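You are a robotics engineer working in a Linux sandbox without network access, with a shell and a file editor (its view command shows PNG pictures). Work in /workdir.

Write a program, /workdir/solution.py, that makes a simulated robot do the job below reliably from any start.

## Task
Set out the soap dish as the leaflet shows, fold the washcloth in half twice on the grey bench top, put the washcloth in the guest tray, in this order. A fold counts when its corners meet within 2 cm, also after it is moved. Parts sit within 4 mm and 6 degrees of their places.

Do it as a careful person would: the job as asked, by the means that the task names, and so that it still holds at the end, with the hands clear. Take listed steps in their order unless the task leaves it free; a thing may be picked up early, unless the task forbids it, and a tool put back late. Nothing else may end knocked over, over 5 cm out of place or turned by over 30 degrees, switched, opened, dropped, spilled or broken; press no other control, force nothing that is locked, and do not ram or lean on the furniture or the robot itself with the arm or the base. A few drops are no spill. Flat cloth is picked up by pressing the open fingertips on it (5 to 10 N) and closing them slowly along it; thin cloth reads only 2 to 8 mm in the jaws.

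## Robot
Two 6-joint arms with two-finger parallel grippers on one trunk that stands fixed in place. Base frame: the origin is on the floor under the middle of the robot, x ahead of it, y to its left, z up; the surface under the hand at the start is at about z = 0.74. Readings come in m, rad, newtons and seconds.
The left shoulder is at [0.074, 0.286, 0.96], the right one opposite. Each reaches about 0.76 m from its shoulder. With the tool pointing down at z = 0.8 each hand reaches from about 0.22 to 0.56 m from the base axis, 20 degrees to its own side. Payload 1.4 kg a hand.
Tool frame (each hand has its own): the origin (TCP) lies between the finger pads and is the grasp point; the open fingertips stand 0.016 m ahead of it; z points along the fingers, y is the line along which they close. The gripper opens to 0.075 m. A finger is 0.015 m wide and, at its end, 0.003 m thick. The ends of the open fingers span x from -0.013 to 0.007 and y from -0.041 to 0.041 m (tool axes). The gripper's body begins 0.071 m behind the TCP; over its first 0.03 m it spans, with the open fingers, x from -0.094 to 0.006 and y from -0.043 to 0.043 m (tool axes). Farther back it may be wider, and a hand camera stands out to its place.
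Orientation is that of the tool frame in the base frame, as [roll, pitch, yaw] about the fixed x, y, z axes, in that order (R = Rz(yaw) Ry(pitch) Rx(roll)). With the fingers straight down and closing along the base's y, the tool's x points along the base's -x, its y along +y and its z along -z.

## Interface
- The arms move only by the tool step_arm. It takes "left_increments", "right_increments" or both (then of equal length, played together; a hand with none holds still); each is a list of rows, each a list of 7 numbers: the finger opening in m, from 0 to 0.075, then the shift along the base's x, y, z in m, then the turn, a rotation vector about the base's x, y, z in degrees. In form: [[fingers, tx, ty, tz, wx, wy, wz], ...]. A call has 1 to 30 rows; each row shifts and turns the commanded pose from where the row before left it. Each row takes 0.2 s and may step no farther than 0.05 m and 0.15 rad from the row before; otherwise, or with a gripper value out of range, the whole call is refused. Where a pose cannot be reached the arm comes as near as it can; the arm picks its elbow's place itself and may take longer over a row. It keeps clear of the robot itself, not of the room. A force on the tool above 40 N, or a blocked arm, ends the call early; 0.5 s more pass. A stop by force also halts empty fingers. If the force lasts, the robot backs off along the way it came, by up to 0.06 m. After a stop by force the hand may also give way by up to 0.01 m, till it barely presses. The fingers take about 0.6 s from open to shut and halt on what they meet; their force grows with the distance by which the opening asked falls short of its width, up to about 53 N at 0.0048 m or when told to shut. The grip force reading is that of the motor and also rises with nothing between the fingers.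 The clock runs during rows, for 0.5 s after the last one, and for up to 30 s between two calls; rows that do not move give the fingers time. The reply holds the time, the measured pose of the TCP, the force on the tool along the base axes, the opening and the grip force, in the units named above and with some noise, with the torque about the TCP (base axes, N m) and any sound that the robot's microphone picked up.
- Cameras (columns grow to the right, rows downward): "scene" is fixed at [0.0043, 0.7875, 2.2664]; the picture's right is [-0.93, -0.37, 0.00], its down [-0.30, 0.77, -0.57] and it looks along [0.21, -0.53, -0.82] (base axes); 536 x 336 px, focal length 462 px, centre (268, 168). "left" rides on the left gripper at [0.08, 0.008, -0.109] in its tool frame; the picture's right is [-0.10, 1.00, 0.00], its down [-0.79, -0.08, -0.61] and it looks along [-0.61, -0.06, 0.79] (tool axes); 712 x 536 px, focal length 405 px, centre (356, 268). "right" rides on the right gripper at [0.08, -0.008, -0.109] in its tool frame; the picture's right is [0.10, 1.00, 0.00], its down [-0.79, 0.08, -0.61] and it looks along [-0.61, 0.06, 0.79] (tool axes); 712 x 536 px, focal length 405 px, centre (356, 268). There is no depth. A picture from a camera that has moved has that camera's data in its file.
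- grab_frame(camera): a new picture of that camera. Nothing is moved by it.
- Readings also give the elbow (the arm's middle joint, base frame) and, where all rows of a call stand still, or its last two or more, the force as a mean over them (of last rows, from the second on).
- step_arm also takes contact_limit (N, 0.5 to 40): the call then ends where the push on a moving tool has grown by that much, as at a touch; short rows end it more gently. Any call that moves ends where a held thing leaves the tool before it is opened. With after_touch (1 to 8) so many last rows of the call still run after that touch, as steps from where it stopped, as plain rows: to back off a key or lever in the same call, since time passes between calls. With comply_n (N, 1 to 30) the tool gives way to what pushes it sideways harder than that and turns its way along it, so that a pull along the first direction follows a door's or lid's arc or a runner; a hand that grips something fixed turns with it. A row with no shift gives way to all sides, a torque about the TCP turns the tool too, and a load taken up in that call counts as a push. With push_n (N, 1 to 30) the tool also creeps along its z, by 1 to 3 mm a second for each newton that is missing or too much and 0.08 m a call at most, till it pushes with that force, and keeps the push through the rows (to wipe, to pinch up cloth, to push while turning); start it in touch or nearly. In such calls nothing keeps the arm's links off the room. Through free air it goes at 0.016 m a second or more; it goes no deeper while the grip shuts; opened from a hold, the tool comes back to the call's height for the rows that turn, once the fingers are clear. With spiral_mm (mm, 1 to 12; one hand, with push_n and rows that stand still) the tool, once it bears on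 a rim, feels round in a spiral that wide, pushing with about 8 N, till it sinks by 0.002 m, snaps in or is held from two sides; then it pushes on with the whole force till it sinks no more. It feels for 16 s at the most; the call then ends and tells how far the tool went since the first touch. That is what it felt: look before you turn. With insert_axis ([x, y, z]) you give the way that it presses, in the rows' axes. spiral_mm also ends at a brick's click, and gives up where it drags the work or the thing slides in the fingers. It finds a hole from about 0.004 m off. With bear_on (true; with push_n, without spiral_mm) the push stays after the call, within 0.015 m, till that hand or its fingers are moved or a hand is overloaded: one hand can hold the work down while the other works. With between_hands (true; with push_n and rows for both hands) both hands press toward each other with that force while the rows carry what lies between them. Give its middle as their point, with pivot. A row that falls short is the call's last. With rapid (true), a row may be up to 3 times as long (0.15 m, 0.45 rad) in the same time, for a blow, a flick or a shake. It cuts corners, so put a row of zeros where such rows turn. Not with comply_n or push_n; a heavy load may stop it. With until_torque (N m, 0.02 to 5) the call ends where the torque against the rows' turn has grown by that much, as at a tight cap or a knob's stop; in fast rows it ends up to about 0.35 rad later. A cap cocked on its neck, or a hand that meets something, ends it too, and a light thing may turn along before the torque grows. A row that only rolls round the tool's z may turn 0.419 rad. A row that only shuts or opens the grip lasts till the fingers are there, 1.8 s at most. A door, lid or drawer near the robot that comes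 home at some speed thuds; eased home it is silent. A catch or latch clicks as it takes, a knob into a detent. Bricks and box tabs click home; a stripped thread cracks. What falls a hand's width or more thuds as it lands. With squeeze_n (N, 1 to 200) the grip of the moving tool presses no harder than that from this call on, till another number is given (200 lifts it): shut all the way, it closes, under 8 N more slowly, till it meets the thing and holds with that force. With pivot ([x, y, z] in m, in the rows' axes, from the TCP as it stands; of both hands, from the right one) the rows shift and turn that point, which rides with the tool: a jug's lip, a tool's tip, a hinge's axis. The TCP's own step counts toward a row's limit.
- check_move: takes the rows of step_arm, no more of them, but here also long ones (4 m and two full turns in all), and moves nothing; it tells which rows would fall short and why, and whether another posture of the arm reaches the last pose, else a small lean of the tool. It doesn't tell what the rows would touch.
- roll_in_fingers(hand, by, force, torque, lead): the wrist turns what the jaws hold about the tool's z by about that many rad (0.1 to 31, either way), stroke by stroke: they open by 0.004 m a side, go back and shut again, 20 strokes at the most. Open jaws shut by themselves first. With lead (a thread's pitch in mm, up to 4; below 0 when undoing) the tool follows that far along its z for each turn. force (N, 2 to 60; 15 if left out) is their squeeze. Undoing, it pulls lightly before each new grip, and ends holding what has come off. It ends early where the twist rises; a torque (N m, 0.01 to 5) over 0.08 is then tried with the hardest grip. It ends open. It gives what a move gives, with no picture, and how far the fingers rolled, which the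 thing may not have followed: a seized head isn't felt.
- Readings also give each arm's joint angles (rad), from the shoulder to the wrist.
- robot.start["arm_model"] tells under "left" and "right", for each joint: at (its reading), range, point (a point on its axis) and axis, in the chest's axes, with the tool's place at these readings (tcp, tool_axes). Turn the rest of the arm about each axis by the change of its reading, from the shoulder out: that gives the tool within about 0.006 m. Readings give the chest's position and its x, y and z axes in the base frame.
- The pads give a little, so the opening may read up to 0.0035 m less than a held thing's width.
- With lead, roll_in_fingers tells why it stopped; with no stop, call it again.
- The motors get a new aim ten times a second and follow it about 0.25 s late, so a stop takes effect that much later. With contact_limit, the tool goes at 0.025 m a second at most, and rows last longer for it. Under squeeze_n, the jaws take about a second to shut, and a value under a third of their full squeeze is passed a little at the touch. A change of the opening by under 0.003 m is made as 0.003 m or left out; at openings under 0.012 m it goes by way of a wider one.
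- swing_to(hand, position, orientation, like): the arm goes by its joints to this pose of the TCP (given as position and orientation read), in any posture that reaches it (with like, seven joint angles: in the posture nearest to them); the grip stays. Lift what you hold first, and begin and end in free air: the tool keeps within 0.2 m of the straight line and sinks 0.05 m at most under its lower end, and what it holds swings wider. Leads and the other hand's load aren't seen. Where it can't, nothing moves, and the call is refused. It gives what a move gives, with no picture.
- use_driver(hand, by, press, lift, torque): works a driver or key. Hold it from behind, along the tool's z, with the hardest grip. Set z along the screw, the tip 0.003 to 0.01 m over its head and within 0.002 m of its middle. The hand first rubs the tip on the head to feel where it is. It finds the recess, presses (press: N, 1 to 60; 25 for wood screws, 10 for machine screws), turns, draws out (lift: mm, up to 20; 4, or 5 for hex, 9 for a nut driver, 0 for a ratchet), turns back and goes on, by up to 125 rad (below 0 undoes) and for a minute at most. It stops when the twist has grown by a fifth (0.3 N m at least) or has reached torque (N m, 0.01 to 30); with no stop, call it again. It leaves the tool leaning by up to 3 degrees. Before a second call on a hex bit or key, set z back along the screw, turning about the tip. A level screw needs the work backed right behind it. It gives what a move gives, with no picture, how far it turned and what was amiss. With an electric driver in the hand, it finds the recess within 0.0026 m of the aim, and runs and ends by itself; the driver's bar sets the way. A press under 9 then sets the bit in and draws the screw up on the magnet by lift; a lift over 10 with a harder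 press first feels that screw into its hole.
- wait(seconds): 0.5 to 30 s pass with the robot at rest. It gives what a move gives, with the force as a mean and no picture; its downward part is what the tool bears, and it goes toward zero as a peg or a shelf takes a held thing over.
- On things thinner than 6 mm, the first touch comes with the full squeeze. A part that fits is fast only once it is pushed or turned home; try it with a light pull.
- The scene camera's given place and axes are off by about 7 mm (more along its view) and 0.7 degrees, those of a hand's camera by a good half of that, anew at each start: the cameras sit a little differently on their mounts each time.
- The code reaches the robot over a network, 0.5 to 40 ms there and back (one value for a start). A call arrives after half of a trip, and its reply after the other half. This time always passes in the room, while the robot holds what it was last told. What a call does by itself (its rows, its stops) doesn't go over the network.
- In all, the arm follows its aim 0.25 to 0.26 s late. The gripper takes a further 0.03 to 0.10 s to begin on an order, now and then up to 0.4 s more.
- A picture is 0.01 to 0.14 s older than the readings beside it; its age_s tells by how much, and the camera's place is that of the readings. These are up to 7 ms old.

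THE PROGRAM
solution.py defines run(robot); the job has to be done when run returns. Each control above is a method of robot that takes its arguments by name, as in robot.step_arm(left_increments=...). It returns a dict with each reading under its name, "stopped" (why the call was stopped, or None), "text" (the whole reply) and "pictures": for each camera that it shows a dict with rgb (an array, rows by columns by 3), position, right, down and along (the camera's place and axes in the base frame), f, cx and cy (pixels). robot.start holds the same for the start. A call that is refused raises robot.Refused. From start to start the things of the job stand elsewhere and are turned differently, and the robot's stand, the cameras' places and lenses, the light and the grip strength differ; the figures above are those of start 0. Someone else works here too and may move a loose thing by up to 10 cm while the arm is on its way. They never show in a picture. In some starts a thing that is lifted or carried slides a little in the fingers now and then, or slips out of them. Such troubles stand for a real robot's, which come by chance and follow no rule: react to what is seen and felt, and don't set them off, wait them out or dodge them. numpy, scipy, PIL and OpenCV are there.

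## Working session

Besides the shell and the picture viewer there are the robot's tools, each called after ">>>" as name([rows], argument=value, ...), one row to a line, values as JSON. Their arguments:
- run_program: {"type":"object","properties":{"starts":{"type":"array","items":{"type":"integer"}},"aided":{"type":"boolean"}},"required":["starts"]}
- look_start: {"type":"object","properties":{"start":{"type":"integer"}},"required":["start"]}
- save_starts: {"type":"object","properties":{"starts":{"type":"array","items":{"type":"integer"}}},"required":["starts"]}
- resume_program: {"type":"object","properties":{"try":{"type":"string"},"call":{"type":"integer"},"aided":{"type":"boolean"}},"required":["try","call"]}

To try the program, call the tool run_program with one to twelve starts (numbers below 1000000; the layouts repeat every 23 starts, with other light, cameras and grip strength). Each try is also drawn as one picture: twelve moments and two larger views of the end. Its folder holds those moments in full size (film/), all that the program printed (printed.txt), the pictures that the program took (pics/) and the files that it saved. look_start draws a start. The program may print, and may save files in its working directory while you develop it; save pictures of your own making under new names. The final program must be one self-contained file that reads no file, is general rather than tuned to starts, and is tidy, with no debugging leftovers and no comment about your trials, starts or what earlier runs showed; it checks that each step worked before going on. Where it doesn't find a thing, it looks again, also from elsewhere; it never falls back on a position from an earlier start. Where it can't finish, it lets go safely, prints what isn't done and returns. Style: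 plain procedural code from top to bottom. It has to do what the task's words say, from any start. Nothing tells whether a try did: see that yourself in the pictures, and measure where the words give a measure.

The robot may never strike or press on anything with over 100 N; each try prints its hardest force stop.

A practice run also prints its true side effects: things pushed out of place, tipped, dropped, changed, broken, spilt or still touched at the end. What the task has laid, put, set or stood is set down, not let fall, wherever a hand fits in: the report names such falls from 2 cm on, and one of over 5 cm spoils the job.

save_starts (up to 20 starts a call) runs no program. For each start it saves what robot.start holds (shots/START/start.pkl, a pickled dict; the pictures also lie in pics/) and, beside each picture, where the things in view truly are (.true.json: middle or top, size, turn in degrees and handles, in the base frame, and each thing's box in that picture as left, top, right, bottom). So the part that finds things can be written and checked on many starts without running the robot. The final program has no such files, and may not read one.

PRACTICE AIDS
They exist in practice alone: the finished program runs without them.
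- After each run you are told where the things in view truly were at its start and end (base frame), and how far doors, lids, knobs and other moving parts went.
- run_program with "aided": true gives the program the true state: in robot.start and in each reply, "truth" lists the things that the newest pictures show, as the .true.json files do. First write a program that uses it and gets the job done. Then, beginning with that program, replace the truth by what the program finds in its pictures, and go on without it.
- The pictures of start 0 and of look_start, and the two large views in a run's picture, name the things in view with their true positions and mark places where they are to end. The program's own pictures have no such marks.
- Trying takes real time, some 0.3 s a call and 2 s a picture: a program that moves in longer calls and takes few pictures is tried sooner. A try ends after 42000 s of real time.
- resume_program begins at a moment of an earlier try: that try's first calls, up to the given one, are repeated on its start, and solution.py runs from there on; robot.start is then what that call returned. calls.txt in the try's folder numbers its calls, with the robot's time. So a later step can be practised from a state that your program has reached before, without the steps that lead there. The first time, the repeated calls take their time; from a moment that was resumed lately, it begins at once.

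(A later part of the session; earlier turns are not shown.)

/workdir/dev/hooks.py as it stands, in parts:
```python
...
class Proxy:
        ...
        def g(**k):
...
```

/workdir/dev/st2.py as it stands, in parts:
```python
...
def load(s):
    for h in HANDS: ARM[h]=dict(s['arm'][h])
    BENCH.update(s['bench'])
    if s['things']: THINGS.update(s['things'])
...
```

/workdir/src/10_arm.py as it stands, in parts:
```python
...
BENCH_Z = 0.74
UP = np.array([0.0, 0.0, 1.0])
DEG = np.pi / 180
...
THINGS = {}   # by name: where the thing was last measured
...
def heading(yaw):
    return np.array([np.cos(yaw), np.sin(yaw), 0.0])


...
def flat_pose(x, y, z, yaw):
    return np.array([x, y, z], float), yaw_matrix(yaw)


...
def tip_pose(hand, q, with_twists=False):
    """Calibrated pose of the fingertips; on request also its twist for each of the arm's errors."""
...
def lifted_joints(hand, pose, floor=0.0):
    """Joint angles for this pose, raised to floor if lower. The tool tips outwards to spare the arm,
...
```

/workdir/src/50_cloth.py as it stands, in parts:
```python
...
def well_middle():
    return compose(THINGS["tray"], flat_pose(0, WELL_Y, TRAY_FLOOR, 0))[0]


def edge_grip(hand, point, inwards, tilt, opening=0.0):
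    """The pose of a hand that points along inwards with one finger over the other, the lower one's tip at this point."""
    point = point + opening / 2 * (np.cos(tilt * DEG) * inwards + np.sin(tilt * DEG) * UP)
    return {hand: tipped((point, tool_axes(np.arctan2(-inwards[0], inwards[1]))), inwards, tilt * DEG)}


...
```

```bash
cd /workdir; sed -n 380,720p src/50_cloth.py; cat src/60_job.py
```

```text
    if not holds_cloth(HANDS):
        trail_out(max(HANDS, key=lambda hand: ARM[hand]["width"]))
        return []
    ends = parted(half, middle[0] + 0.125 * way[0], BENCH_Z)
    sweep = ((0.28, 0.29), (0.25, 0.24), (0.2, 0.205), (0.08, 0.2))   # combs the lower corners backwards
    glide([shifted(ends, height * UP - before * way) for before, height in sweep])
    glide([shifted(ends, 0.29 * UP - 0.08 * way)])
    drape(ends, way, [(0.3, 0.29), (0.275, 0.245), (0.22, 0.19), (0.115, 0.085), (0.0, 0.012)])
    return [ends[hand][0] + 0.016 * (way + side * Y) for hand, side in zip(HANDS, (1, -1))]


def shake_out(outline, doubts=()):
    """Lifts the cloth by one corner, so that it falls open, and lays it down on the free part of the bench."""
    grips = [(point["cost"] + blame_on(point, doubts) + grip["cost"], hand, point)
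             for hand in HANDS for point in grip_points(outline) if (grip := corner_grip(hand, point, -X))]
    if grips:
        _, hand, point = min(grips, key=lambda entry: entry[0])
        park(OTHER[hand])
        if pinch_corner(hand, point, -X):
            glide([{hand: raised(hand_pose(hand), 0.32)}])
            trail_out(hand)


def lay_flat(outline, doubts):
    """Spreads the cloth till the pictures show it flat. Gives its outline then, or None."""
    for attempt in range(12):
        if not outline or lies_folded(box_of(outline), 0, 1 + 0.08 * attempt):
            return outline
        choice = choose_corners(outline, doubts)
        if not choice or len(doubts) > 4 or (attempt == 0 and outline["area"] < 0.31 * SIDE ** 2):
            shake_out(outline, doubts)
            doubts = []
        elif len(yaws := take_corners(*choice)) < 2:
            doubts = doubts + [(choice[0][HANDS[len(yaws)]]["place"], 4)]
        else:
            doubts = [(place, 1) for place in spread(yaws, choice[1])]
        outline = find_cloth()
    return None


# ------------------------------------------------------------------ folding the cloth

def box_near(outline, box):
    """The box as a closer look shows it, if it still lies there."""
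    seen = outline and box_of(outline, yaw_of(box["pose"][1]))
    dbg("box near", bx(seen))
    return seen if seen and np.linalg.norm(seen["pose"][0] - box["pose"][0]) < 0.03 else None


def close_box(hand, box, folds):
    """The box of a cloth with so many folds as a close picture from this hand shows it, or None."""
    middle, ARM[hand]["grip"] = box["pose"][0], 0.0
    swing = yaw_of(box["pose"][1]) - bearing(hand, middle)
    view = go_look(hand, middle, 0.14 + 0.6 * box["size"].max(), swing, -12 * DEG, above=16 * DEG)
    return view and box_near(cloth_outline([view], middle, EDGE_LEVEL[folds]), box)


def side_grip(hand, box):
    """The pose for a pinch at the middle of the box's left or right side."""
    side = 1 if hand == "left" else -1
    axes = box["pose"][1]
    point = box["corners"][[2, 3] if hand == "left" else [0, 1]].mean(0) + axes @ [0.0046, -side * 0.02, 0]
    return pinch_pose(hand, point, yaw_of(axes) - side * np.pi / 2, 12 * DEG)


def pinch_sides(box, opening):
    poses = {}
    for hand in HANDS:
        pose = side_grip(hand, box)
        seen = pose and box_near(hover_over(hand, pose, opening), box)
        poses[hand] = seen and side_grip(hand, seen)
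        if not poses[hand]:
            return None
    dbg("fold 1 at", [ps(p) for p in poses.values()])
    if pinch(poses):
        dbg("pinched", cloth_log("pinched"), look("left") and look("right") and "")
        return poses
    return release(HANDS)


def fold_first(box):
    """Pinches the flat cloth at the middle of both sides, lifts it till the halves hang together, and lays it down."""
    opening = 0.05
    poses = pinch_sides(box, opening)
    if not poses:
        return False
    length = SIDE / 2 - opening / 2 + 0.003
    glide([shifted(poses, (length + 0.025) * UP)])
    half = np.linalg.norm(poses["left"][0] - poses["right"][0]) / 2 + 0.001
    middle = fold_place()
    ends = {hand: tipped((middle + side * half * Y, tool_axes(-side * np.pi / 2, 12 * DEG)), X, 30 * DEG)
            for hand, side in zip(HANDS, (1, -1))}
    return drape(ends, -X, path_onto_bench(length, 0.006))


def slide(hand, grip, frame, goal, thickness):
    """Presses the open fingertips on the cloth and slides it, so that frame comes to goal."""
    ARM[hand]["grip"] = 0.07
    travel(hand, raised(grip, 0.05), 0.84)
    poise({hand: raised(grip, thickness + 0.007)})
    move({hand: raised(grip, thickness - 0.002)}, 0.005, touching=True)
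    press([hand], 3)
    held = compose(inverse(frame), raised(grip, hand_pose(hand)[0][2] - grip[0][2]))
    beyond = goal[0] + 0.007 * unit(goal[0] - frame[0]), goal[1]
    count = 2 + int(apart(frame, beyond, 0.1) / 0.008)
    poses = [compose(between(frame, beyond, (i + 1) / count), held) for i in range(count)]
    dbg("slide room", joints_for(hand, poses)[1].min())
    follow({hand: [lifted_joints(hand, pose) for pose in poses]}, push=3)
    back_off(hand, 0.06)


def over_the_edge(box):
    """Slides the strip till its left end stands out over the bench's edge, and gives its box there."""
    for _ in range(5):
        box = close_box("left", box, 1)
        if not box:
            return None
        axes, end, edge = box["pose"][1], box["corners"][[2, 3]].mean(0), BENCH["left"]
        dbg("overhang", end[1] - edge, edge)
        if 0.02 < end[1] - edge < 0.04 and abs(yaw_of(axes)) < 6 * DEG and abs(end[0] - fold_place()[0] - 0.055) < 0.02:
            return box
        goal = flat_pose(fold_place()[0] + 0.055, edge + 0.033 - box["size"][1] / 2, BENCH_Z, 0)
        slide("left", (end - 0.065 * axes[:, 1], axes @ tool_axes(-np.pi / 2, 5 * DEG)), box["pose"], goal, 0.006)
        box = box | {"pose": goal}
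    return None


def fold_second(box):
    """Takes both layers of the strip's end where it stands out over the edge, and lays it on the other end."""
    box = over_the_edge(box)
    if not box:
        return False
    corners, way = box["corners"], -box["pose"][1][:, 1]
    start, end = (corners[far] + 0.058 * unit(corners[near] - corners[far]) for far, near in ((2, 3), (1, 0)))
    radius = SIDE / 2 - 0.018
    for tilt, lean in product(np.array([55, 50, 45]) * DEG, np.array([10, 15, 20, 25]) * DEG):
        upright = tool_axes(yaw_of(box["pose"][1]), lean)
        grip = tipped((start + 0.018 * way + 0.005 * UP, upright), way, tilt)
        if in_reach("left", [grip, (grip[0] - 0.05 * way, grip[1])], 0.08):
            break
    dbg("end grip", tilt / DEG, lean / DEG)
    ARM["left"]["grip"] = 0.07
    travel("left", (grip[0] - 0.05 * way + 0.01 * UP, grip[1]), 0.84)
    poise({"left": grip})
    shut_slowly(["left"])
    ARM["left"]["grip"] = 0.0
    dbg("end gripped", look("left") and "", cloth_log("gripped"))
    if ARM["left"]["width"] < 0.0015:
        release(["left"])
        return False
    arc = [(-0.97, 0.25, -45), (-0.5, 0.72, -15), (0, 0.85, 10), (0.5, 0.68, 30), (0.85, 0.38, 45)]
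    stops = [((start + end) / 2 + radius * (along * way + height * UP), tilt) for along, height, tilt in arc]
    stops.append((end - 0.008 * way + 0.018 * UP, 50))
    glide([{"left": tipped((point, upright), -way, tilt * DEG)} for point, tilt in stops], 0.013)
    dbg("end down", look("left") and "", cloth_log("down"))
    held = holds_cloth(["left"])
    release(["left"], 0.016)
    return held


def fold_again(outline, folds):
    """Makes the next fold of a cloth that has so many, anew if the fingers miss it. Gives its outline after that."""
    for _ in range(3):
        (fold_first, fold_second)[folds](box_of(outline))
        outline = find_cloth(folds + 1)
        if not outline or not lies_folded(box_of(outline), folds, 1.5):
            break
    return outline


def fold_twice():
    """Gives the box of the neatly folded cloth, or None. After a fold that comes out askew it begins anew."""
    outline, doubts = find_cloth(), []
    for slack in (1.0, 1.0, 1.15, 1.3, 1.5):
        outline = lay_flat(outline, doubts)
        checkpoint("flat")
        outline = outline and fold_again(outline, 0)
        checkpoint("half")
        if outline and lies_folded(box_of(outline), 1, slack):
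            outline = fold_again(outline, 1)
            checkpoint("quarter")
        if not outline:
            break
        box = box_of(outline)
        if lies_folded(box, 2, slack):
            return box
        fold_ends = box["corners"][[0, 3] if box["size"][1] > 0.2 else [0, 2, 3]]
        doubts = [(end, 6) for end in fold_ends]
    return None


# ------------------------------------------------------------------ bringing the cloth to the tray

def well_middle():
    return compose(THINGS["tray"], flat_pose(0, WELL_Y, TRAY_FLOOR, 0))[0]


def edge_grip(hand, point, inwards, tilt, opening=0.0):
    """The pose of a hand that points along inwards with one finger over the other, the lower one's tip at this point."""
    point = point + opening / 2 * (np.cos(tilt * DEG) * inwards + np.sin(tilt * DEG) * UP)
    return {hand: tipped((point, tool_axes(np.arctan2(-inwards[0], inwards[1]))), inwards, tilt * DEG)}


def grip_all_layers(hand):
    """Shuts the fingers on an edge of the folded cloth, and tells whether it is as thick as it should be."""
    shut_slowly([hand])
    ARM[hand]["grip"] = 0.0
    dbg("layers", hand, ARM[hand]["width"], look(hand) and "", corner_log(hand + " shut"))
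    return ARM[hand]["width"] > 0.006


def take_near_side(box):
    """Slides a finger of the left hand along the bench top under the folded cloth's near side, and grips that."""
    inwards, ARM["left"]["grip"] = box["pose"][1][:, 0], 0.06
    edge = box["corners"][0] + 0.03 * box["pose"][1][:, 1]

    def at(depth, height):
        return edge_grip("left", edge + depth * inwards + height * UP, inwards, 45, 0.06)

    travel("left", at(-0.014, 0.03)["left"], 0.84)
    poise(at(-0.01, 0.01))
    move(at(-0.01, 0.001), 0.005, touching=True)
    press(["left"], 1.5)
    dbg("on bench", pinch_log(at(-0.01, 0.002)))
    move(at(0.006, 0.001 + hand_pose("left")[0][2] - at(0, 0)["left"][0][2]), 0.005, touching=True)
    dbg("under", pinch_log(at(0.006, 0.002)), look("left") and "")
    return grip_all_layers("left")


def take_right_side(box):
    """The left hand lifts the near side, so that the right side gapes, and lays it on a finger of the right hand."""
    (ahead, inwards, _), low = box["pose"][1].T, hand_pose("left")
    edge = box["corners"][1] - 0.06 * ahead

    def at(depth, height, opening=0.07):
        return edge_grip("right", edge + depth * inwards + height * UP, inwards, 62, opening)

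    glide([{"left": (low[0] + 0.06 * UP + 0.015 * ahead + 0.008 * inwards, low[1])}], 0.012)
    ARM["right"]["grip"] = 0.07
    travel("right", at(-0.03, 0.02)["right"], 0.84)
    poise(at(-0.012, 0.003))
    dbg("before", pinch_log(at(-0.012, 0.003)), look("right") and "", corner_log("propped"))
    if not holds_cloth(["left"]):
        return False
    move(at(0.03, 0.003), 0.007, touching=True)
    dbg("in", pinch_log(at(0.03, 0.003)), look("right") and "")
    glide([{"left": (low[0] - 0.008 * ahead, low[1])}], 0.012)
    ARM["right"]["grip"] = 0.045
    move(at(0.022, 0.006, 0.045), 0.004, touching=True)
    return grip_all_layers("right")


def take_folded(box):
    """Lifts the folded cloth by all four layers of its right side, which keeps their corners together."""
    right = close_box("right", box, 2)
    left = right and close_box("left", right, 2)
    if not left:
        return False
    held = take_near_side(left) and take_right_side(right)
    release(["left"], 0.04)
    park("left")
    if not held:
        release(["right"], 0.045)
        return False
    start, inwards = hand_pose("right")[0], right["pose"][1][:, 1]
    glide([edge_grip("right", start + 0.045 * UP + 0.005 * inwards, inwards, 62),
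           edge_grip("right", np.r_[(start + 0.05 * inwards)[:2], BENCH_Z + 0.205], inwards, 10)], 0.014)
    dbg("hanging", look("right") and "", corner_log("hanging"))
    return holds_cloth(["right"])


def path_into_tray():
    """The right hand's way that lowers the hanging cloth at one side of the compartment and draws it across.
    Of the ways that end clear of the soap dish it is the one that suits the arm best."""
    path = ((-0.085, 0.2, 10), (-0.07, 0.135, 12), (-0.028, 0.095, 25), (0.008, 0.055, 45), (0.04, 0.022, 45))
    plans = []
    for angle in np.array([0, -90, 180]) * DEG:
        way = THINGS["tray"][1] @ heading(angle)
        middle = well_middle() + 0.009 * np.cross(UP, way)
        stops = [edge_grip("right", middle + along * way + up * UP, -way, tilt) for along, up, tilt in path]
        room = joints_for("right", [stop["right"] for stop in stops[1:]])[1].min()
        plans.append((min(room, 0.2) + 0.1 * way @ heading(-140 * DEG), stops))
    dbg("ways", [round(float(p[0]), 2) for p in plans], "tray yaw", round(yaw_of(THINGS["tray"][1]) / DEG))
    return max(plans, key=lambda plan: plan[0])[1]


def lay_in_tray():
    stops = path_into_tray()
    glide(stops[:1], 0.016, rest=3)
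    if holds_cloth(["right"]):
        glide(stops[1:], 0.011)
        dbg("laid", pinch_log(stops[-1]), look("right") and "", corner_log("laid"))
        release(["right"], 0.024)


def cloth_at_tray():
    """The cloth's outline, if it lies in the tray's compartment or half over its wall."""
    well, ARM["right"]["grip"] = well_middle(), 0.0
    views = [go_look("right", well, 0.28, swing, -15 * DEG, above=16 * DEG) for swing in (-0.4, 0.4)]
    found = measure(views[0], "tray", THINGS["tray"], 0.12)
    note_tray(found["pose"] if found else THINGS["tray"])
    well = well_middle()
    outline = cloth_outline([view for view in views if view], well, TRAY_FLOOR + EDGE_LEVEL[2], 0.17)
    dbg("BOX tray", bx(outline and box_of(outline)), "well", well, outline and overhang(outline), cloth_log("tray"))
    return outline if outline and np.linalg.norm(outline["middle"] - well) < 0.11 else None


def overhang(outline):
    """How far the cloth stands out of the tray's compartment."""
    return abs((outline["points"] - well_middle()[:2]) @ THINGS["tray"][1][:2, :2]).max() - WELL / 2


def draw_in(outline):
    """Slides cloth that lies partly on the tray's wall to the middle of the compartment."""
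    well = well_middle()
    shift = (well - outline["middle"]) * [1, 1, 0]
    point = well - shift + 0.045 * unit(shift)
    yaw = bearing("right", point)
    grip = pinch_pose("right", point, yaw + wrap(np.arctan2(shift[1], shift[0]) - yaw, np.pi), 5 * DEG)
    if grip:
        slide("right", grip, (point, LEVEL), (point + shift, LEVEL), 0.012)


def put_in_tray(box):
    """Brings the folded cloth into the tray. Gives its outline there, or None if it lost its shape on the way."""
    for _ in range(4):
        find_tray_with("right")
        if take_folded(box):
            lay_in_tray()
            outline = cloth_at_tray()
            for _ in range(2):
                if outline and overhang(outline) > 0.003:
                    draw_in(outline)
                    outline = cloth_at_tray()
            if outline:
                return outline
        outline = find_cloth(2)
        box = outline and box_of(outline, yaw_of(box["pose"][1]))
        if not box or not lies_folded(box, 2, 1.5):
            break
    return None


# ------------------------------------------------------------------ the job

def see_to_cloth():
    """Folds the cloth and lays it in the tray; if it gets there untidy, takes it out and begins anew.
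    Tells what is left undone, or None."""
    for last in (False, False, True):
        box = fold_twice()
        if not box:
            return "the washcloth isn't folded, nor in the tray"
        outline = put_in_tray(box)
        checkpoint("stowed")
        if outline and overhang(outline) < 0.006 and lies_folded(box_of(outline), 2, 1.3):
            return None
        if outline and not last:
            shake_out(outline)
    return "the washcloth doesn't lie neatly folded in the tray"


def do_job():
    """Takes the steps in their order. Tells what is left undone, or None."""
    if not survey():
        return "the tray or a part of the soap dish wasn't found, so nothing is set out or folded"
    checkpoint("survey")
    for name in PARTS:
        if not set_out(name):
            return f"the {name} isn't in its place, and the washcloth isn't folded, nor in the tray"
        checkpoint(name)
    checkpoint("parts")
    undone = see_to_cloth()
    if not (is_seated("soap", 1.6) or is_seated("soap", 1.6) or set_out("soap")):
        return "the soap isn't in its place" + (f", and {undone}" if undone else "")
    return undone


def clear_hands():
    """Sets down whatever a hand still holds, and takes both hands away."""
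    for hand in HANDS:
        if ARM[hand]["grip"] == 0 and ARM[hand]["width"] > 0.002:
            position, axes = hand_pose(hand)
            move({hand: (np.r_[position[:2], BENCH_Z + 0.008], axes)}, 0.01, touching=True, contact_limit=10)
            let_go(hand)
    for hand in HANDS:
        park(hand)


def run(robot):
    set_up(robot)
    try:
        undone = do_job()
    except robot.Refused as refusal:
        undone = f"the job was broken off, because a call was refused ({refusal})"
    clear_hands()
    print(f"Not done: {undone}." if undone else "The soap dish is set out, and the folded washcloth lies in the tray.")
```

```bash
cd /workdir; cat dev/hooks.py dev/e13.py dev/build.py; cat dev/fake.py
```

```text
# ---------------- dev hooks (never in the final file)
import pickle, os, time, json, traceback
np.set_printoptions(precision=4, suppress=True, linewidth=220)
_LOG = open('dbg.txt', 'w')
_FLOG = open('force.txt', 'w')
_T0 = time.process_time()
def dbg(*a):
    n = ROBOT['link'].n if ROBOT else 0
    print(f'[{n}]', *[(f'{x:.4f}' if isinstance(x, (float, np.floating)) else x) for x in a], file=_LOG, flush=True)
def ps(p): return f'({p[0][0]:.4f} {p[0][1]:.4f} {p[0][2]:.4f} | {yaw_of(p[1])/DEG:.1f})'
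class Proxy:
    def __init__(s, robot, n=0):
        s.r = robot; s.start = robot.start; s.Refused = robot.Refused; s.n = n; s.truth = {}; s.note(robot.start)
    def note(s, r):
        for t in r.get('truth') or []:
            s.truth[t['name'] + ('' if 'centre' in t else ' top')] = t
    def __getattr__(s, name):
        f = getattr(s.r, name)
        def g(**k):
            r = f(**k); s.n += 1; s.note(r)
            if name != 'grab_frame' and 'left_contact_force' in r:
                print(s.n, round(r['time_s'], 1), *[(h[0], np.round(r[h + '_contact_force']).tolist(), np.round(np.array(r[h + '_joint angles'])[JOINTS], 2).tolist(), r[h + '_grip_width']) for h in HANDS if h + '_increments' in k], file=_FLOG, flush=True)
            if r.get('stopped') or 'out of reach' in r.get('text', ''):
                dbg('STOP', r.get('stopped'), [l[:300] for l in r['text'].split('\n') if not l.startswith(('left_', 'right_', 'chest', 'time_s', 'stopped'))])
            for line in r.get('text', '').split('\n'):
                if 'heard' in line.lower() or 'sound' in line.lower() or 'thud' in line.lower(): dbg('SOUND', line[:200])
            return r
        return g
_NAMES = {'tray': 'guest tray', 'dish': 'soap dish', 'rest': 'slatted soap rest', 'soap': 'soap bar'}
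def true_pose(n):
    t = ROBOT['link'].truth.get(_NAMES[n])
    return t and flat_pose(*t['centre'][:2], t['foot_top_z'][0], t['yaw'] * DEG)
def true_lie(n):
    p, t = true_pose(n), true_pose('tray')
    if not p or not t: return ''
    tr = ROBOT['link'].truth[_NAMES[n]]; o = compose(inverse(seat_of(n, t)), p)
    return f"TRUE {(o[0] * 1000).round(1)} yaw {wrap(yaw_of(o[1]), np.pi) / DEG:.1f} tilt {tr['tilt']}"
def true_cloth():
    t = ROBOT['link'].truth.get('washcloth')
    return t and np.array(t['own_corners'])
_VIEWS = []
_look = look
def look(camera):
    v = _look(camera); L = ROBOT['link']
    _VIEWS.append({'n': L.n, 'camera': camera, 'q': v.get('q'), 'width': v.get('width'), 'f': v['f'], 'centre': v['centre'], 'pose': v['pose'],
                   'truth': dict(L.truth), 'error': {h: ARM[h]['error'] for h in HANDS}, 'mount': {h: ARM[h]['camera'] for h in HANDS},
                   'qs': {h: ARM[h]['q'] for h in HANDS}, 'widths': {h: ARM[h]['width'] for h in HANDS},
                   'things': dict(THINGS), 'bench': dict(BENCH)})
    v['n'] = L.n
    pickle.dump((ARM, _VIEWS), open('views.pkl', 'wb'))
    return v
def checkpoint(name):
    L = ROBOT['link']
    set_grip('left', ARM['left']['grip'], 1)
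    pickle.dump((ARM, THINGS, MARKS, SIGHTS, BENCH, L.n, L.truth), open(f'state_{name}.pkl', 'wb'))
    dbg('CHECKPOINT', name, 'call', L.n, 'cpu', time.process_time() - _T0)
def restore(robot, path):
    a, t, m, s, b, n, truth = pickle.load(open(path, 'rb'))
    ARM.update(a); THINGS.update(t); MARKS.update(m); SIGHTS.extend(s); BENCH.update(b)
    ROBOT['link'] = Proxy(robot, n); ROBOT['link'].truth = truth | ROBOT['link'].truth
    for h in HANDS: ARM[h]['range'][2, 0] = 0.55; ARM[h].setdefault('bias', np.zeros(6))
    take_reading(robot.start)
def resume_state(robot, pattern):
    import glob
    best = None
    for path in glob.glob('/workdir/runs/' + pattern):
        a = pickle.load(open(path, 'rb'))[0]; ARM.update(a)
        d = sum(np.linalg.norm(chain(h, a[h]['q'])[0][0] - np.array(robot.start[h + '_position'])) for h in HANDS)
        if best is None or d < best[0]: best = d, path
    restore(robot, best[1]); dbg('restored', best)
    return int(best[1].split('_start')[1].split('/')[0])
def start_number(): return int(os.getcwd().split('_start')[-1])
def cloth_log(tag, cam='scene'):
    t = ROBOT['link'].truth.get('washcloth')
    if not t: return ''
    look(cam); t = ROBOT['link'].truth.get('washcloth')
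    c = np.array(t['own_corners']); c[:, 2] -= BENCH_Z
    d = lambda i, j: int(round(np.linalg.norm(c[i] - c[j]) * 1000))
    dbg('CLOTH', tag, (c * 1000).round().astype(int).tolist(), 'd03', d(0, 3), 'd12', d(1, 2), 'd01', d(0, 1), 'd23', d(2, 3), 'd02', d(0, 2), 'd13', d(1, 3), 'open', t['lies_open'], 'top', round(t['top_z'] - BENCH_Z, 3),
        'w', [ARM[h]['width'] for h in HANDS], 't', ROBOT['reply']['time_s'])
    return ''
def pinch_log(poses):
    out = ''
    for h, p in poses.items():
        n = hand_pose(h); d = n[0] - p[0]; close = unit(p[1][:, 1] * [1, 1, 0])
        out += f"{h[0]}: along {d @ close * 1000:.1f} across {d @ np.cross(close, UP) * 1000:.1f} z {d[2] * 1000:.1f} tilt {(np.arcsin(n[1][2, 1]) - np.arcsin(p[1][2, 1])) / DEG:.2f} yaw {turn_of(n[1] @ p[1].T)[2] / DEG:.1f} w {ARM[h]['width'] * 1000:.1f} | "
    return out
def bx(b): return b and f"{ps(b['pose'])} size {(b['size']*1000).round()} stray {b['stray']*1000:.0f} gaps {(b['gaps']*1000).round()} corners {(b['corners'][:, :2]*1000).round().astype(int).tolist()}"
_run = globals().get('run')
def run(robot):
    _run(Proxy(robot))
TRY = {}
def corner_log(tag):
    if not ROBOT['link'].truth.get('washcloth'): return ''
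    look('scene'); c = true_cloth()
    if tag in ('quarter', 'start') or 'ORDER' not in TRY: TRY['ORDER'] = np.argsort(c[:, 2]); TRY['AX'] = np.eye(3)
    if tag in ('hanging', 'laid'): TRY['AX'] = yaw_matrix(yaw_of(hand_pose('right')[1]) + np.pi)
    c = c[TRY['ORDER']]; d = (c - c.mean(0)) * 1000 @ TRY['AX']
    xy = max(np.linalg.norm((a - b)[:2]) for a in d for b in d)
    dbg('CORNERS', f"{tag} x {d[:, 0].round().astype(int).tolist()} y {d[:, 1].round().astype(int).tolist()} z {((c[:, 2] - BENCH_Z) * 1000).round().astype(int).tolist()} xy {xy:.0f} top {(ROBOT['link'].truth['washcloth']['top_z'] - BENCH_Z) * 1000:.0f} w {ARM['left']['width']} {ARM['right']['width']}".replace(', ', ','))
    return ''
import random
_WALL = time.time(); CAP = 125 * 60
class TimeUp(Exception): pass
_getattr = Proxy.__getattr__
def _capped(s, name):
    if time.time() - _WALL > CAP: raise TimeUp()
    return _getattr(s, name)
Proxy.__getattr__ = _capped
CYCLE = [0]; LINE = []
_checkpoint = checkpoint
def checkpoint(name):
    _checkpoint(f'{name}{CYCLE[0] or ""}'); dbg('WALL', round((time.time() - _WALL) / 60), 'sim', ROBOT['reply']['time_s'])
    c = true_cloth()
    if c is None: return
    d = lambda i, j: np.linalg.norm((c[i] - c[j])[:2]) * 1000
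    if name == 'flat': LINE.append(f"F{min(d(i, i - 1) for i in range(4)):.0f}")
    if name == 'half': LINE.append(f"H{min(max(d(0, 3), d(1, 2)), max(d(0, 1), d(2, 3))):.0f}")
    if name in ('quarter', 'stowed'): LINE.append(f"{name[0].upper()}{max(d(i, j) for i in range(4) for j in range(i)):.0f}")
_spread = spread
def spread(*a): LINE.append('s'); return _spread(*a)
def parts_report():
    t = true_pose('tray'); out = ''
    for n in PARTS:
        p = ROBOT['link'].truth.get(_NAMES[n])
        if p and t:
            o = compose(inverse(seat_of(n, t)), true_pose(n)); out += f"{n[0]}{(o[0]*1000).round().astype(int).tolist()}{round(wrap(yaw_of(o[1]), np.pi) / DEG)}/{p['tilt']} ".replace(', ', ',')
    return out
STARTS = [46, 47, 48, 50, 52, 55, 58, 59, 61, 63, 65, 68]
TAKES = {1: [(45, 0.0, 0.06), (55, 0.008, 0.05), (62, 0.008, 0.05), (45, 0.008, 0.06)],
         2: [(50, 0.012, 0.06), (58, 0.018, 0.055), (66, 0.018, 0.05), (50, 0.024, 0.06), (58, 0.01, 0.055)]}
def cycles():
    k = STARTS.index(start_number()); r = random.Random(start_number())
    while True:
        TRY.update(over=(0.008, 0.013)[k % 2], side=1 if k % 3 == 2 else 2); LINE.append(f"| S{TRY['side']}")
        box = fold_twice()
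        if not box: return LINE.append('gave up')
        box = box | {"pose": compose(box["pose"], flat_pose(0, 0, 0, -np.pi / 2 * (TRY["side"] - 1)))}
        for n in range(30):
            takes = TAKES[TRY['side']]
            TRY.update(take=takes[(k // 3 + k % 3 * 2 + n) % len(takes)], release=r.choice((0.025, 0.04)))
            box = turn_to_hand(box) or box
            if take_folded(box):
                well, way = way_in()
                for end in r.sample((10, 25, 40), 2):
                    TRY.update(end=end, mid=r.choice((25, 45)), inside=r.random() < 0.33)
                    lay_folded(well, way); LINE.append(f"t{TRY['XY']:.0f}")
                    if n == 0: look('right')
                    lift_folded(-way, end)
                place = work_place(SIDE / 2) + 0.045 * Y; way = -heading(bearing("right", place) + 10 * DEG)
                TRY.update(end=r.choice((10, 25, 40)), mid=35, inside='bench'); TRY['inside'] = 0
                lay_folded(place, way); release(['right'], TRY['release']); layer_log('released', -way); LINE.append(f"b{TRY['XY']:.0f}")
                box = box | {'pose': (place, yaw_matrix(yaw_of(box['pose'][1])))}
            else: LINE.append('miss')
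            seen = box_in(close_view('right', box), box, 0.012)
            if not seen:
                outline = find_cloth(2); seen = outline and box_of(outline, yaw_of(box['pose'][1]))
            box = seen; layer_log('seen', box['pose'][1][:, 0] if box else X)
            if not box or TRY['XY'] > 45 or not lies_folded(box, 2, 2.2): break
        CYCLE[0] += 1
def run(robot):
    set_up(Proxy(robot))
    try:
        assert survey()
        checkpoint('survey')
        for name in PARTS:
            try: LINE.append(f'{name} {set_out(name)} {ROBOT["link"].n}')
            except TimeUp: raise
            except Exception:
                dbg(traceback.format_exc()); LINE.append(name + ' EXC')
                for h in HANDS: let_go(h)
            checkpoint(name)
        LINE.append(parts_report()); checkpoint('parts')
        cycles(); clear_hands()
    except TimeUp: LINE.append('time up')
    except Exception: dbg(traceback.format_exc()); LINE.append('EXC')
    dbg('SUMMARY', *LINE); print(*LINE)
import sys,glob,re
# usage: build.py            -> final solution.py ;  build.py hook.py -> dev solution.py
src=''.join(open(f).read() for f in sorted(glob.glob('/workdir/src/*.py')))
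if len(sys.argv)>1:
    src+='\n\n'+open('/workdir/dev/hooks.py').read()+''.join('\n'+open(f).read() for f in sys.argv[1:] if f!='-')
else:
    src=''.join(l for l in src.splitlines(True) if not re.match(r'\s*(dbg|checkpoint)\(',l))
compile(src,'solution.py','exec')
open('/workdir/solution.py','w').write(src)
# offline stand-in: exact kinematics, cloth drawn as a polygon that follows a script. usage: fake.py run variant
import sys, os, pickle, glob
os.makedirs('/tmp/fake_start0', exist_ok=True); os.chdir('/tmp/fake_start0')
exec(compile(open('/workdir/solution.py').read(), '/workdir/solution.py', 'exec'))
SHUT = [0.004]
class Fake:
    class Refused(Exception): pass
    def __init__(s, run):
        s.a, t, m, si, b, n, s.truth0 = pickle.load(open(f'/workdir/runs/{run}/state_parts.pkl', 'rb'))
        ARM.update(s.a); s.cmd = {h: chain(h, s.a[h]['q'])[0] for h in HANDS}; s.w = {h: 0.05 for h in HANDS}
        s.pics = pickle.load(open(f'/workdir/shots/{int(run.split("start")[1]) % 23}/start.pkl', 'rb'))['pictures']
        s.t = 0; c = np.array(s.truth0['washcloth']['own_corners']); s.poly = np.array([c[2], c[1], c[1] + [0.02, 0.1, 0], c[3]]); s.start = s.reply(); s.low = 9
    def reply(s):
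        r = {'stopped': None, 'text': '', 'time_s': s.t}
        for h in HANDS:
            r.update({h + '_position': s.cmd[h][0].tolist(), h + '_orientation': Rotation.from_matrix(s.cmd[h][1]).as_euler('xyz').tolist(), h + '_grip_width': s.w[h], h + '_contact_force': [0, 0, 0], h + '_joint angles': [0] * 7})
        r['truth'] = [dict(s.truth0['washcloth'], lies_open=1.0, own_corners=np.tile(s.poly[0], (4, 1)).tolist())]
        return r
    def step_arm(s, **k):
        for h in HANDS:
            rows = k.get(h + '_increments', [])
            assert len(rows) <= 30 and (h + '_increments' not in k or rows)
            for row in rows:
                assert 0 <= row[0] <= 0.075 and np.linalg.norm(row[1:4]) <= 0.05 and np.linalg.norm(row[4:]) * DEG <= 0.15, row
                s.cmd[h] = s.cmd[h][0] + row[1:4], turn(np.array(row[4:]) * DEG) @ s.cmd[h][1]; s.w[h] = max(row[0], SHUT[0])
        if 'left_increments' in k and 'right_increments' in k: assert len(k['left_increments']) == len(k['right_increments'])
        s.t += 0.5 + 0.2 * max(len(k.get(h + '_increments', [])) for h in HANDS)
        return s.reply()
    def grab_frame(s, camera):
        p = dict(s.pics[camera]); im = np.full(p['rgb'].shape, 130, np.uint8)
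        pose = compose(hand_pose(camera), ARM[camera]['camera']) if camera in HANDS else camera_pose(p)
        P = np.concatenate([np.linspace(a, b, 20) for a, b in zip(s.poly, np.roll(s.poly, 1, 0))]); P[:, 2] = 0.742
        u = project({'pose': pose, 'f': p['f'], 'centre': np.array([p['cx'], p['cy']]) - 0.5}, P)
        cv2.fillPoly(im, [np.clip(u, -5000, 5000).round().astype(np.int32)], (60, 130, 90)); p['rgb'] = im
        return s.reply() | {'pictures': {camera: p}}
F = Fake(sys.argv[1]); restore(F, f'/workdir/runs/{sys.argv[1]}/state_parts.pkl')
# no friction in the stand-in
FRICTION[:] = 0; STIFFNESS[:] = 1e5
for h in HANDS: ARM[h]['lead'][:] = 0
ASKEW.update({n: np.zeros(6) for n in PARTS})
def rect(c, sx, sy): return np.array([c + [a * sx / 2, b * sy / 2, 0] for a, b in ((-1, -1), (1, -1), (1, 1), (-1, 1))])
_drape = drape
def drape(ends, way, path):
    r = _drape(ends, way, path); length = 0.25 if path[0][1] > 0.2 else 0.13; c = np.mean([p[0] for p in ends.values()], 0) - way * length / 2
    F.poly = rect(c, 0.275, 0.275) if length > 0.2 else rect(c, 0.139, 0.278)
    return r
_slide = slide
def slide(hand, grip, frame, goal, th):
    _slide(hand, grip, frame, goal, th); T = compose(goal, inverse(frame)); F.poly = T[0] + F.poly @ T[1].T
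_fold_second = fold_second
def fold_second(box):
    r = _fold_second(box); F.poly = rect(F.poly.mean(0) - 0.068 * Y, 0.143, 0.139); return r
_lay = lay_in_tray
def lay_in_tray():
    _lay(); F.poly = well_middle() - OFF * X + rect(0 * X, 0.142, 0.139) @ THINGS['tray'][1].T
OFF = 0.0
_pc = pinch_corner
def pinch_corner(hand, corner, way):
    r = _pc(hand, corner, way); dbg('  pinch_corner', hand, r, ps(hand_pose(hand))); return r
def find_tray_with(hand): pass
_reply = Fake.reply
def reply(s):
    r = _reply(s); a, b = np.array(r['left_position']), np.array(r['right_position'])
    if max(s.w.values()) <= 0.004 and min(a[2], b[2]) > 1.0 and 0.235 < a[1] - b[1] < 0.3 and abs(a[0] - b[0]) < 0.03 and a[0] < 0.42 and abs(a[2] - b[2]) < 0.02:
        d = (a[1] - b[1] - 0.235) / 2; r['left_position'][1] -= d; r['right_position'][1] += d
    return r
Fake.reply = reply
_glide = glide
def glide(stops, *a, **k):
    r = _glide(stops, *a, **k)
    for h, p in stops[-1].items():
        e = np.linalg.norm(hand_pose(h)[0] - p[0]); t = np.linalg.norm(turn_of(hand_pose(h)[1] @ p[1].T)) / DEG
        if e > 0.003 or t > 5: dbg('  GLIDE', h, ps(p), 'short', round(e * 1000), 'tip', round(t))
    return r
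_step = Fake.step_arm
def step_arm(s, **k):
    r = _step(s, **k)
    for h in HANDS:
        c = s.cmd[h][0] + s.cmd[h][1] @ [0.08, 0, -0.109]
        if c[0] < 0.195 and c[2] < 0.878: dbg('  STAND', h, c)
        q = model_joints(h, s.cmd[h][0][None], s.cmd[h][1][None])[0]; w = chain(h, q)[1][3]
        if w[0] < 0.185 and w[2] < 0.93: dbg('  WRIST', h, w)
    return r
Fake.step_arm = step_arm
def checkpoint(n): dbg('CHECKPOINT', n)
def cloth_log(*a): return ''
def corner_log(*a): return ""
exec(sys.argv[2]); print('time', F.t, 'calls', ROBOT['link'].n, 'cpu', time.process_time())
```

```bash
cd /workdir; cat > dev/ways.py <<'EOF'
import json
path = ((-0.085, 0.2, 10), (-0.07, 0.135, 12), (-0.028, 0.095, 25), (0.008, 0.055, 45), (0.04, 0.022, 45))
for k in range(23):
    t = [x for x in json.load(open(glob.glob(f'/workdir/shots/{k}/pics/*scene.true.json')[0])) if x['name'] == 'guest tray' and 'centre' in x][0] if False else None
    tr = json.load(open(glob.glob(f'/workdir/shots/{k}/pics/*scene.true.json')[0]))
    tr = tr if isinstance(tr, list) else tr.get('things') or tr.get('truth')
    t = [x for x in tr if x['name'] == 'guest tray' and 'centre' in x][0]
    THINGS['tray'] = flat_pose(*t['centre'][:2], BENCH_Z, t['yaw'] * DEG)
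    out = f"{k:2d} well {well_middle()[:2].round(2)} yaw {t['yaw']:.0f}: "
    for angle in np.array([0, -90, 180, 90]) * DEG:
        way = THINGS["tray"][1] @ heading(angle)
        middle = well_middle() + 0.009 * np.cross(UP, way)
        stops = [edge_grip("right", middle + along * way + up * UP, -way, tilt)['right'] for along, up, tilt in path]
        got = [tip_pose('right', lifted_joints('right', s)) for s in stops]
        skew = [np.arccos(np.clip(g[1][:, 0] @ s[1][:, 0], -1, 1)) / DEG for g, s in zip(got, stops)]
        tilt = np.arctan2(got[-1][1][:, 2] @ -way, -got[-1][1][2, 2]) / DEG
        short = max(np.linalg.norm(g[0] - s[0]) for g, s in zip(got, stops))
        out += f"| {np.arctan2(way[1], way[0]) / DEG:4.0f} skew {skew[1]:3.0f} {skew[-1]:3.0f} tilt {tilt:3.0f} sh {short*1000:2.0f} "
    print(out)
EOF
python3 dev/fake.py 032_start47 "exec(open('/workdir/dev/ways.py').read())"
```

```text
 0 well [ 0.45 -0.32] yaw -57: |  -57 skew   0  17 tilt  32 sh  0 | -147 skew   0   0 tilt  45 sh  0 |  123 skew  16  22 tilt  69 sh 111 |   33 skew  21  10 tilt  29 sh  4 
 1 well [ 0.54 -0.36] yaw 90: |   90 skew  48  63 tilt  49 sh 38 |    0 skew   0   5 tilt  -5 sh  0 |  -90 skew  14  28 tilt  43 sh  0 |  180 skew   1   0 tilt  45 sh  0 
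 2 well [ 0.49 -0.26] yaw -116: | -116 skew   1   0 tilt  45 sh  0 |  154 skew   0  11 tilt  63 sh  0 |   64 skew  39  24 tilt  30 sh 27 |  -26 skew   0  18 tilt  14 sh  0 
 3 well [ 0.45 -0.28] yaw -164: | -164 skew   0   0 tilt  45 sh  0 |  106 skew  40  67 tilt  54 sh 108 |   16 skew   0   5 tilt  20 sh  0 |  -74 skew   0   7 tilt  43 sh  0 
 4 well [ 0.54 -0.3 ] yaw 78: |   78 skew  56  52 tilt  40 sh 42 |  -12 skew   1  10 tilt  -3 sh  0 | -102 skew  12   7 tilt  46 sh  0 |  168 skew   0   0 tilt  45 sh  0 
 5 well [ 0.52 -0.18] yaw 78: |   78 skew  41  43 tilt  26 sh 31 |  -12 skew   2  21 tilt   2 sh  0 | -102 skew  11   0 tilt  45 sh  0 |  168 skew   0   0 tilt  45 sh  0 
 6 well [ 0.5  -0.23] yaw -175: | -175 skew   0   0 tilt  45 sh  0 |   95 skew  61  57 tilt  45 sh 43 |    5 skew   0   3 tilt   3 sh  0 |  -85 skew   6   8 tilt  45 sh  0 
 7 well [ 0.43 -0.23] yaw 85: |   85 skew  56  53 tilt  35 sh 40 |   -5 skew   0   7 tilt  19 sh  0 |  -95 skew   0   0 tilt  45 sh  0 |  175 skew   0   0 tilt  45 sh  0 
 8 well [ 0.44 -0.29] yaw 91: |   91 skew  56  60 tilt  49 sh 40 |    1 skew   0   1 tilt  18 sh  0 |  -89 skew   0   0 tilt  45 sh  0 | -179 skew   0   0 tilt  45 sh  0 
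 9 well [ 0.45 -0.22] yaw -30: |  -30 skew   0  18 tilt  24 sh  0 | -120 skew   0   0 tilt  45 sh  0 |  150 skew   3  11 tilt  61 sh 69 |   60 skew  31  10 tilt  35 sh 17 
10 well [ 0.55 -0.33] yaw 75: |   75 skew  57  52 tilt  40 sh 42 |  -15 skew   1  10 tilt  -6 sh  0 | -105 skew  15  12 tilt  47 sh  0 |  165 skew   1   0 tilt  45 sh  0 
11 well [ 0.53 -0.38] yaw -3: |   -3 skew   0   4 tilt  -2 sh  0 |  -93 skew  12  25 tilt  43 sh  0 |  177 skew   1   0 tilt  45 sh  0 |   87 skew  49  62 tilt  49 sh 39 
12 well [ 0.46 -0.27] yaw -13: |  -13 skew   0  10 tilt  15 sh  0 | -103 skew   0   0 tilt  45 sh  0 |  167 skew   0   0 tilt  45 sh  0 |   77 skew  53  51 tilt  34 sh 38 
13 well [ 0.42 -0.33] yaw -129: | -129 skew   0   0 tilt  45 sh  0 |  141 skew   0   7 tilt  56 sh 41 |   51 skew  40   3 tilt  42 sh 22 |  -39 skew   0  10 tilt  29 sh  0 
14 well [ 0.54 -0.26] yaw 107: |  107 skew  42  67 tilt  49 sh 37 |   17 skew   0   9 tilt  -2 sh  0 |  -73 skew  13  30 tilt  40 sh  0 | -163 skew   2   0 tilt  45 sh  0 
15 well [ 0.55 -0.33] yaw 106: |  106 skew  35  33 tilt  81 sh 52 |   16 skew   0  13 tilt  -0 sh  0 |  -74 skew  12  34 tilt  35 sh  0 | -164 skew   3   0 tilt  45 sh  0 
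16 well [ 0.4  -0.17] yaw 176: |  176 skew   0   0 tilt  45 sh  0 |   86 skew  49  26 tilt  32 sh 32 |   -4 skew   0   9 tilt  24 sh  0 |  -94 skew   0   0 tilt  45 sh  0 
17 well [ 0.45 -0.37] yaw -91: |  -91 skew   0   7 tilt  43 sh  0 |  179 skew   0   0 tilt  45 sh  0 |   89 skew  45  64 tilt  53 sh 81 |   -1 skew   0   4 tilt  16 sh  0 
18 well [ 0.56 -0.26] yaw 148: |  148 skew   1  16 tilt  72 sh 12 |   58 skew  30  27 tilt  25 sh 23 |  -32 skew   7  29 tilt   4 sh  0 | -122 skew  12   0 tilt  45 sh  0 
19 well [ 0.41 -0.28] yaw -77: |  -77 skew   0   0 tilt  45 sh  0 | -167 skew   0   0 tilt  45 sh  0 |  103 skew  43  65 tilt  57 sh 141 |   13 skew   0   3 tilt  26 sh  0 
20 well [ 0.5  -0.26] yaw 97: |   97 skew  54  60 tilt  48 sh 42 |    7 skew   0   0 tilt   5 sh  0 |  -83 skew   4  11 tilt  44 sh  0 | -173 skew   0   0 tilt  45 sh  0 
21 well [ 0.48 -0.27] yaw -13: |  -13 skew   0  10 tilt  11 sh  0 | -103 skew   0   0 tilt  45 sh  0 |  167 skew   0   0 tilt  45 sh  0 |   77 skew  53  51 tilt  35 sh 39 
22 well [ 0.56 -0.19] yaw 94: |   94 skew  61  54 tilt  42 sh 45 |    4 skew   1   8 tilt -12 sh  0 |  -86 skew  20  22 tilt  49 sh  0 | -176 skew   1   0 tilt  45 sh  0 
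time 0 calls 318 cpu 1.17582178
```

```bash
cd /workdir; ls runs | tail -5; cut -c1-230 runs/040_start47/dbg.txt | tail -40; ls dev/e1*.py; sed -n 1,80p dev/e16.py 2>/dev/null
```

```text
036_start47
037_start47
038_start47
039_start47
040_start47
[452] CORNERS start x [-4, 1, 1, 3] y [-4, 2, -6, 8] z [3, 8, 17, 25] xy 14 moved [0. 0.] top 33 w 0.0 0.0
[456] box near (0.3996 0.0517 0.7400 | -7.1) size [149. 138.] stray 6 gaps [1. 6. 5. 9.] corners [[318, -5], [465, -29], [482, 113], [333, 128]]
[461] on bench l: along 0.4 across 0.4 z 4.6 tilt 0.42 yaw -0.1 w 60.2 | 
[462] under l: along 0.3 across 0.9 z 0.6 tilt 0.22 yaw -0.2 w 60.3 | 
[468] CORNERS lifted x [-2, 2, 1, 0] y [-5, 2, -5, 8] z [3, 7, 20, 24] xy 14 moved [-5. -4.] top 97 w 0.0082 0.0
[474] r: along -1.0 across 1.3 z 3.1 tilt 0.48 yaw 0.3 w 70.2 | 
[476] CORNERS in x [-6, 2, 3, 0] y [1, 0, -7, 6] z [7, 9, 24, 28] xy 13 moved [0. 5.] top 99 w 0.0082 0.0702
[482] CORNERS shut x [-1, 4, 0, -3] y [-3, -1, -4, 8] z [22, 27, 39, 40] xy 12 moved [-7.  8.] top 40 w 0.0082 0.0086
[485] CORNERS left off x [-1, 4, 0, -3] y [-3, -1, -5, 8] z [22, 27, 39, 40] xy 13 moved [-7.  8.] top 40 w 0.0402 0.0086
[488] CORNERS hanging x [-1, 6, -2, -3] y [-8, -2, 1, 10] z [198, 202, 212, 204] xy 19 moved [-6. 73.] top 212 w 0.0402 0.0086
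[493] CORNERS laid x [4, 7, -5, -6] y [-6, -3, -1, 11] z [57, 65, 72, 67] xy 20 moved [ 125. -402.] top 72 w 0.0402 0.0086
[496] CORNERS released x [3, 4, -5, -3] y [-3, -4, -3, 11] z [8, 23, 24, 30] xy 17 moved [ 134. -429.] top 36 w 0.0402 0.0296
dev/e1.py
dev/e10.py
dev/e11.py
dev/e12.py
dev/e13.py
dev/e14.py
dev/e15.py
```

```bash
cd /workdir; tail -45 dev/e15.py; ls -la dev/*.py | sort -k6,8 | tail -12; grep -n "def way_in" -A22 src_before_041/50_cloth.py; ls runs/040_start47 runs/040_start47/pics
```

```text
import re
def probe(robot, hand, poses):
    now = read_tcp(ROBOT['reply'], hand); rows = []
    q0 = ARM[hand]['q']; q1 = joints_for(hand, [poses[0]])[0][0]
    path = [chain(hand, q0 + (q1 - q0) * s)[0] for s in (0.25, 0.5, 0.75)] + [(p[0] - p[1] @ TIP, p[1]) for p in poses]
    for p in path:
        rows.append([0.05, *(p[0] - now[0]), *(turn_of(p[1] @ now[1].T) / DEG)]); now = p
    r = robot.check_move(**{hand + '_increments': np.array(rows).tolist()})
    dbg(r['text'][:400])
    m = re.search(r'rows? (\d+)', r['text'])
    return (int(m[1]) - 4 if m else None), r['text']
def run(robot):
    set_up(Proxy(robot))
    for h in HANDS: park(h)
    for hand, side in (('left', 1), ('right', -1)):
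      for y in (0.03, 0.15) if hand == 'left' else (0.0, -0.3):
        for tilt in (45, 58):
            out = f'{hand} y {y} tilt {tilt}:'
            for head in (0, -20, -35, -50, -65, -80):
                inw = heading(side * head * DEG); xs = np.arange(0.47, 0.225, -0.01)
                poses = [spatula_at(np.array([x, y, BENCH_Z]), inw, tilt, 0.05, 0.0)['right'] for x in xs]
                k, text = probe(robot, hand, poses)
                if k is None: out += f' {head}: free'; continue
                q = joints_for(hand, [poses[max(k, 0)]])[0][0]; tcp, pts, _ = chain(hand, q)
                cam = tcp[0] + tcp[1] @ (ARM[hand]['camera'][0] + TIP)
                out += f" {head}: {xs[max(k, 0)]:.2f}{'B' if 'body' in text else '?'}"
                dbg('GUARD', hand, y, tilt, head, k, 'cam', cam, 'pts', pts[3], pts[4], 'tcp', tcp[0], 'q', q)
            print(out)
-rw-r--r-- 1 agent agent  223 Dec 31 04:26 dev/st4.py
-rw-r--r-- 1 agent agent 1290 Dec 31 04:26 dev/st5.py
-rw-r--r-- 1 agent agent 1754 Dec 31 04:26 dev/st3.py
-rw-r--r-- 1 agent agent 1453 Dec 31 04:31 dev/st2.py
-rw-r--r-- 1 agent agent 1716 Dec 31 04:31 dev/st6.py
-rw-r--r-- 1 agent agent 5212 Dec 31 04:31 dev/fake.py
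-rw-r--r-- 1 agent agent 6192 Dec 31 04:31 dev/hooks.py
-rw-r--r-- 1 agent agent 1484 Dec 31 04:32 dev/st7.py
-rw-r--r-- 1 agent agent  897 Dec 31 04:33 dev/st9b.py
-rw-r--r-- 1 agent agent  913 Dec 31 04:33 dev/st9.py
-rw-r--r-- 1 agent agent 1063 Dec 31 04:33 dev/st8.py
-rw-r--r-- 1 agent agent 1447 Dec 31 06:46 dev/ways.py
530:def way_in():
531-    """The middle of the tray's compartment, and the easiest way into it over one of its outer walls."""
532-    well, axes = compose(THINGS["tray"], flat_pose(0, WELL_Y, TRAY_FLOOR, 0))
533-    best = bearing("right", well) - 115 * DEG
534-    return well, heading(max(yaw_of(axes) + np.array([0, 90, 180]) * DEG, key=lambda yaw: np.cos(yaw - best)))
535-
536-
537-def turn_to_hand(box):
538-    """Slides the folded cloth round, so that its box's near side comes to face the right arm."""
539-    place = work_place(SIDE / 2) + 0.045 * Y
540-    goal = flat_pose(*place, bearing("right", place) + 10 * DEG)
541-    if apart(box["pose"], goal) < 0.03:
542-        return box
543-    box = box_in(close_view("left", box), box, EDGE_LEVEL[2])
544-    if box:
545-        midway = yaw_of(box["pose"][1]) + wrap(yaw_of(goal[1]) - yaw_of(box["pose"][1])) / 2
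546-        grip = compose(box["pose"], (np.zeros(3), tool_axes(bearing("left", place) - midway, 10 * DEG)))
547-        slide("left", grip, box["pose"], goal, 0.012)
548-        dbg("turned", layer_log("turned", goal[1][:, 0]))
549-    return box and box | {"pose": goal}
550-
551-
552-def held_at(point, inwards, tilt):
runs/040_start47:
calls.txt
dbg.txt
film
film.png
force.txt
pics
printed.txt
solution.py
views.pkl

runs/040_start47/pics:
504_scene.json
504_scene.png
508_left.json
508_left.png
515_left.json
515_left.png
517_left.json
517_left.png
519_left.json
519_left.png
520_scene.json
520_scene.png
525_right.json
525_right.png
527_right.json
527_right.png
528_scene.json
528_scene.png
530_right.json
530_right.png
533_right.json
533_right.png
534_scene.json
534_scene.png
537_scene.json
537_scene.png
539_right.json
539_right.png
540_scene.json
540_scene.png
542_right.json
542_right.png
544_right.json
544_right.png
545_scene.json
545_scene.png
548_scene.json
548_scene.png
553_right.json
553_right.png
```

```bash
cd /workdir; tail -50 dev/e14.py; tail -14 runs/040_start47/force.txt | cut -c1-200
```

```text
def run(robot):
    restore(robot, '/workdir/runs/032_start47/state_quarter.pkl')
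    box = pickle.load(open('/workdir/dev/box47.pkl', 'rb')); v = variant(); print('variant', v)
    corner_log('start', box)
    park('right')
    lb = box_in(close_view('left', box), box, EDGE_LEVEL[2])
    start = prop_up(lb); look('left'); corner_log('lifted', box)
    if ARM['left']['width'] < 0.003: return
    bite_corner(box, start, 0.062)
    if ARM['right']['width'] < 0.003: return
    carry_corner(box, 0.058)
477 828.3 ('l', [0.0, -0.0, 2.0], [1.13, 0.62, 2.22, -0.2, 2.2, -0.68], 0.0082)
479 830.0 ('r', [1.0, 0.0, 1.0], [0.36, 0.91, 1.94, -0.41, 0.66, 0.81], 0.0453)
480 838.8 ('r', [0.0, -0.0, 2.0], [0.36, 0.91, 1.94, -0.41, 0.66, 0.81], 0.0086)
483 840.2 ('l', [2.0, 0.0, 0.0], [1.13, 0.62, 2.22, -0.21, 2.2, -0.68], 0.0402)
484 842.2 ('l', [3.0, -3.0, -2.0], [1.26, 0.36, 2.26, 0.09, 2.26, -0.53], 0.0402)
486 846.9 ('r', [2.0, 2.0, -0.0], [0.65, 0.83, 0.87, 1.17, 1.37, 0.77], 0.0086)
489 852.7 ('r', [6.0, -0.0, 1.0], [-0.03, 0.82, 0.85, 1.2, 1.34, -0.04], 0.0086)
491 858.9 ('r', [-4.0, 4.0, 2.0], [-0.46, 1.19, 0.87, 0.99, 0.76, -0.65], 0.0086)
494 860.4 ('r', [-4.0, 4.0, 1.0], [-0.46, 1.2, 0.87, 0.97, 0.76, -0.68], 0.0296)
495 862.5 ('r', [2.0, -1.0, -1.0], [-0.56, 1.09, 0.86, 1.16, 0.74, -0.84], 0.0296)
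497 869.1 ('l', [-0.0, -0.0, -3.0], [-0.32, -0.15, 1.9, 1.28, 1.59, 0.08], 0.0402)
498 870.2 ('l', [1.0, 0.0, -2.0], [-0.32, -0.15, 1.9, 1.29, 1.59, 0.08], 0.0402)
499 874.0 ('r', [4.0, -1.0, 1.0], [-0.14, 0.9, 0.91, 1.3, 1.54, -0.05], 0.0)
500 874.7 ('r', [5.0, -1.0, 1.0], [-0.14, 0.9, 0.91, 1.3, 1.54, -0.05], 0.0)
```

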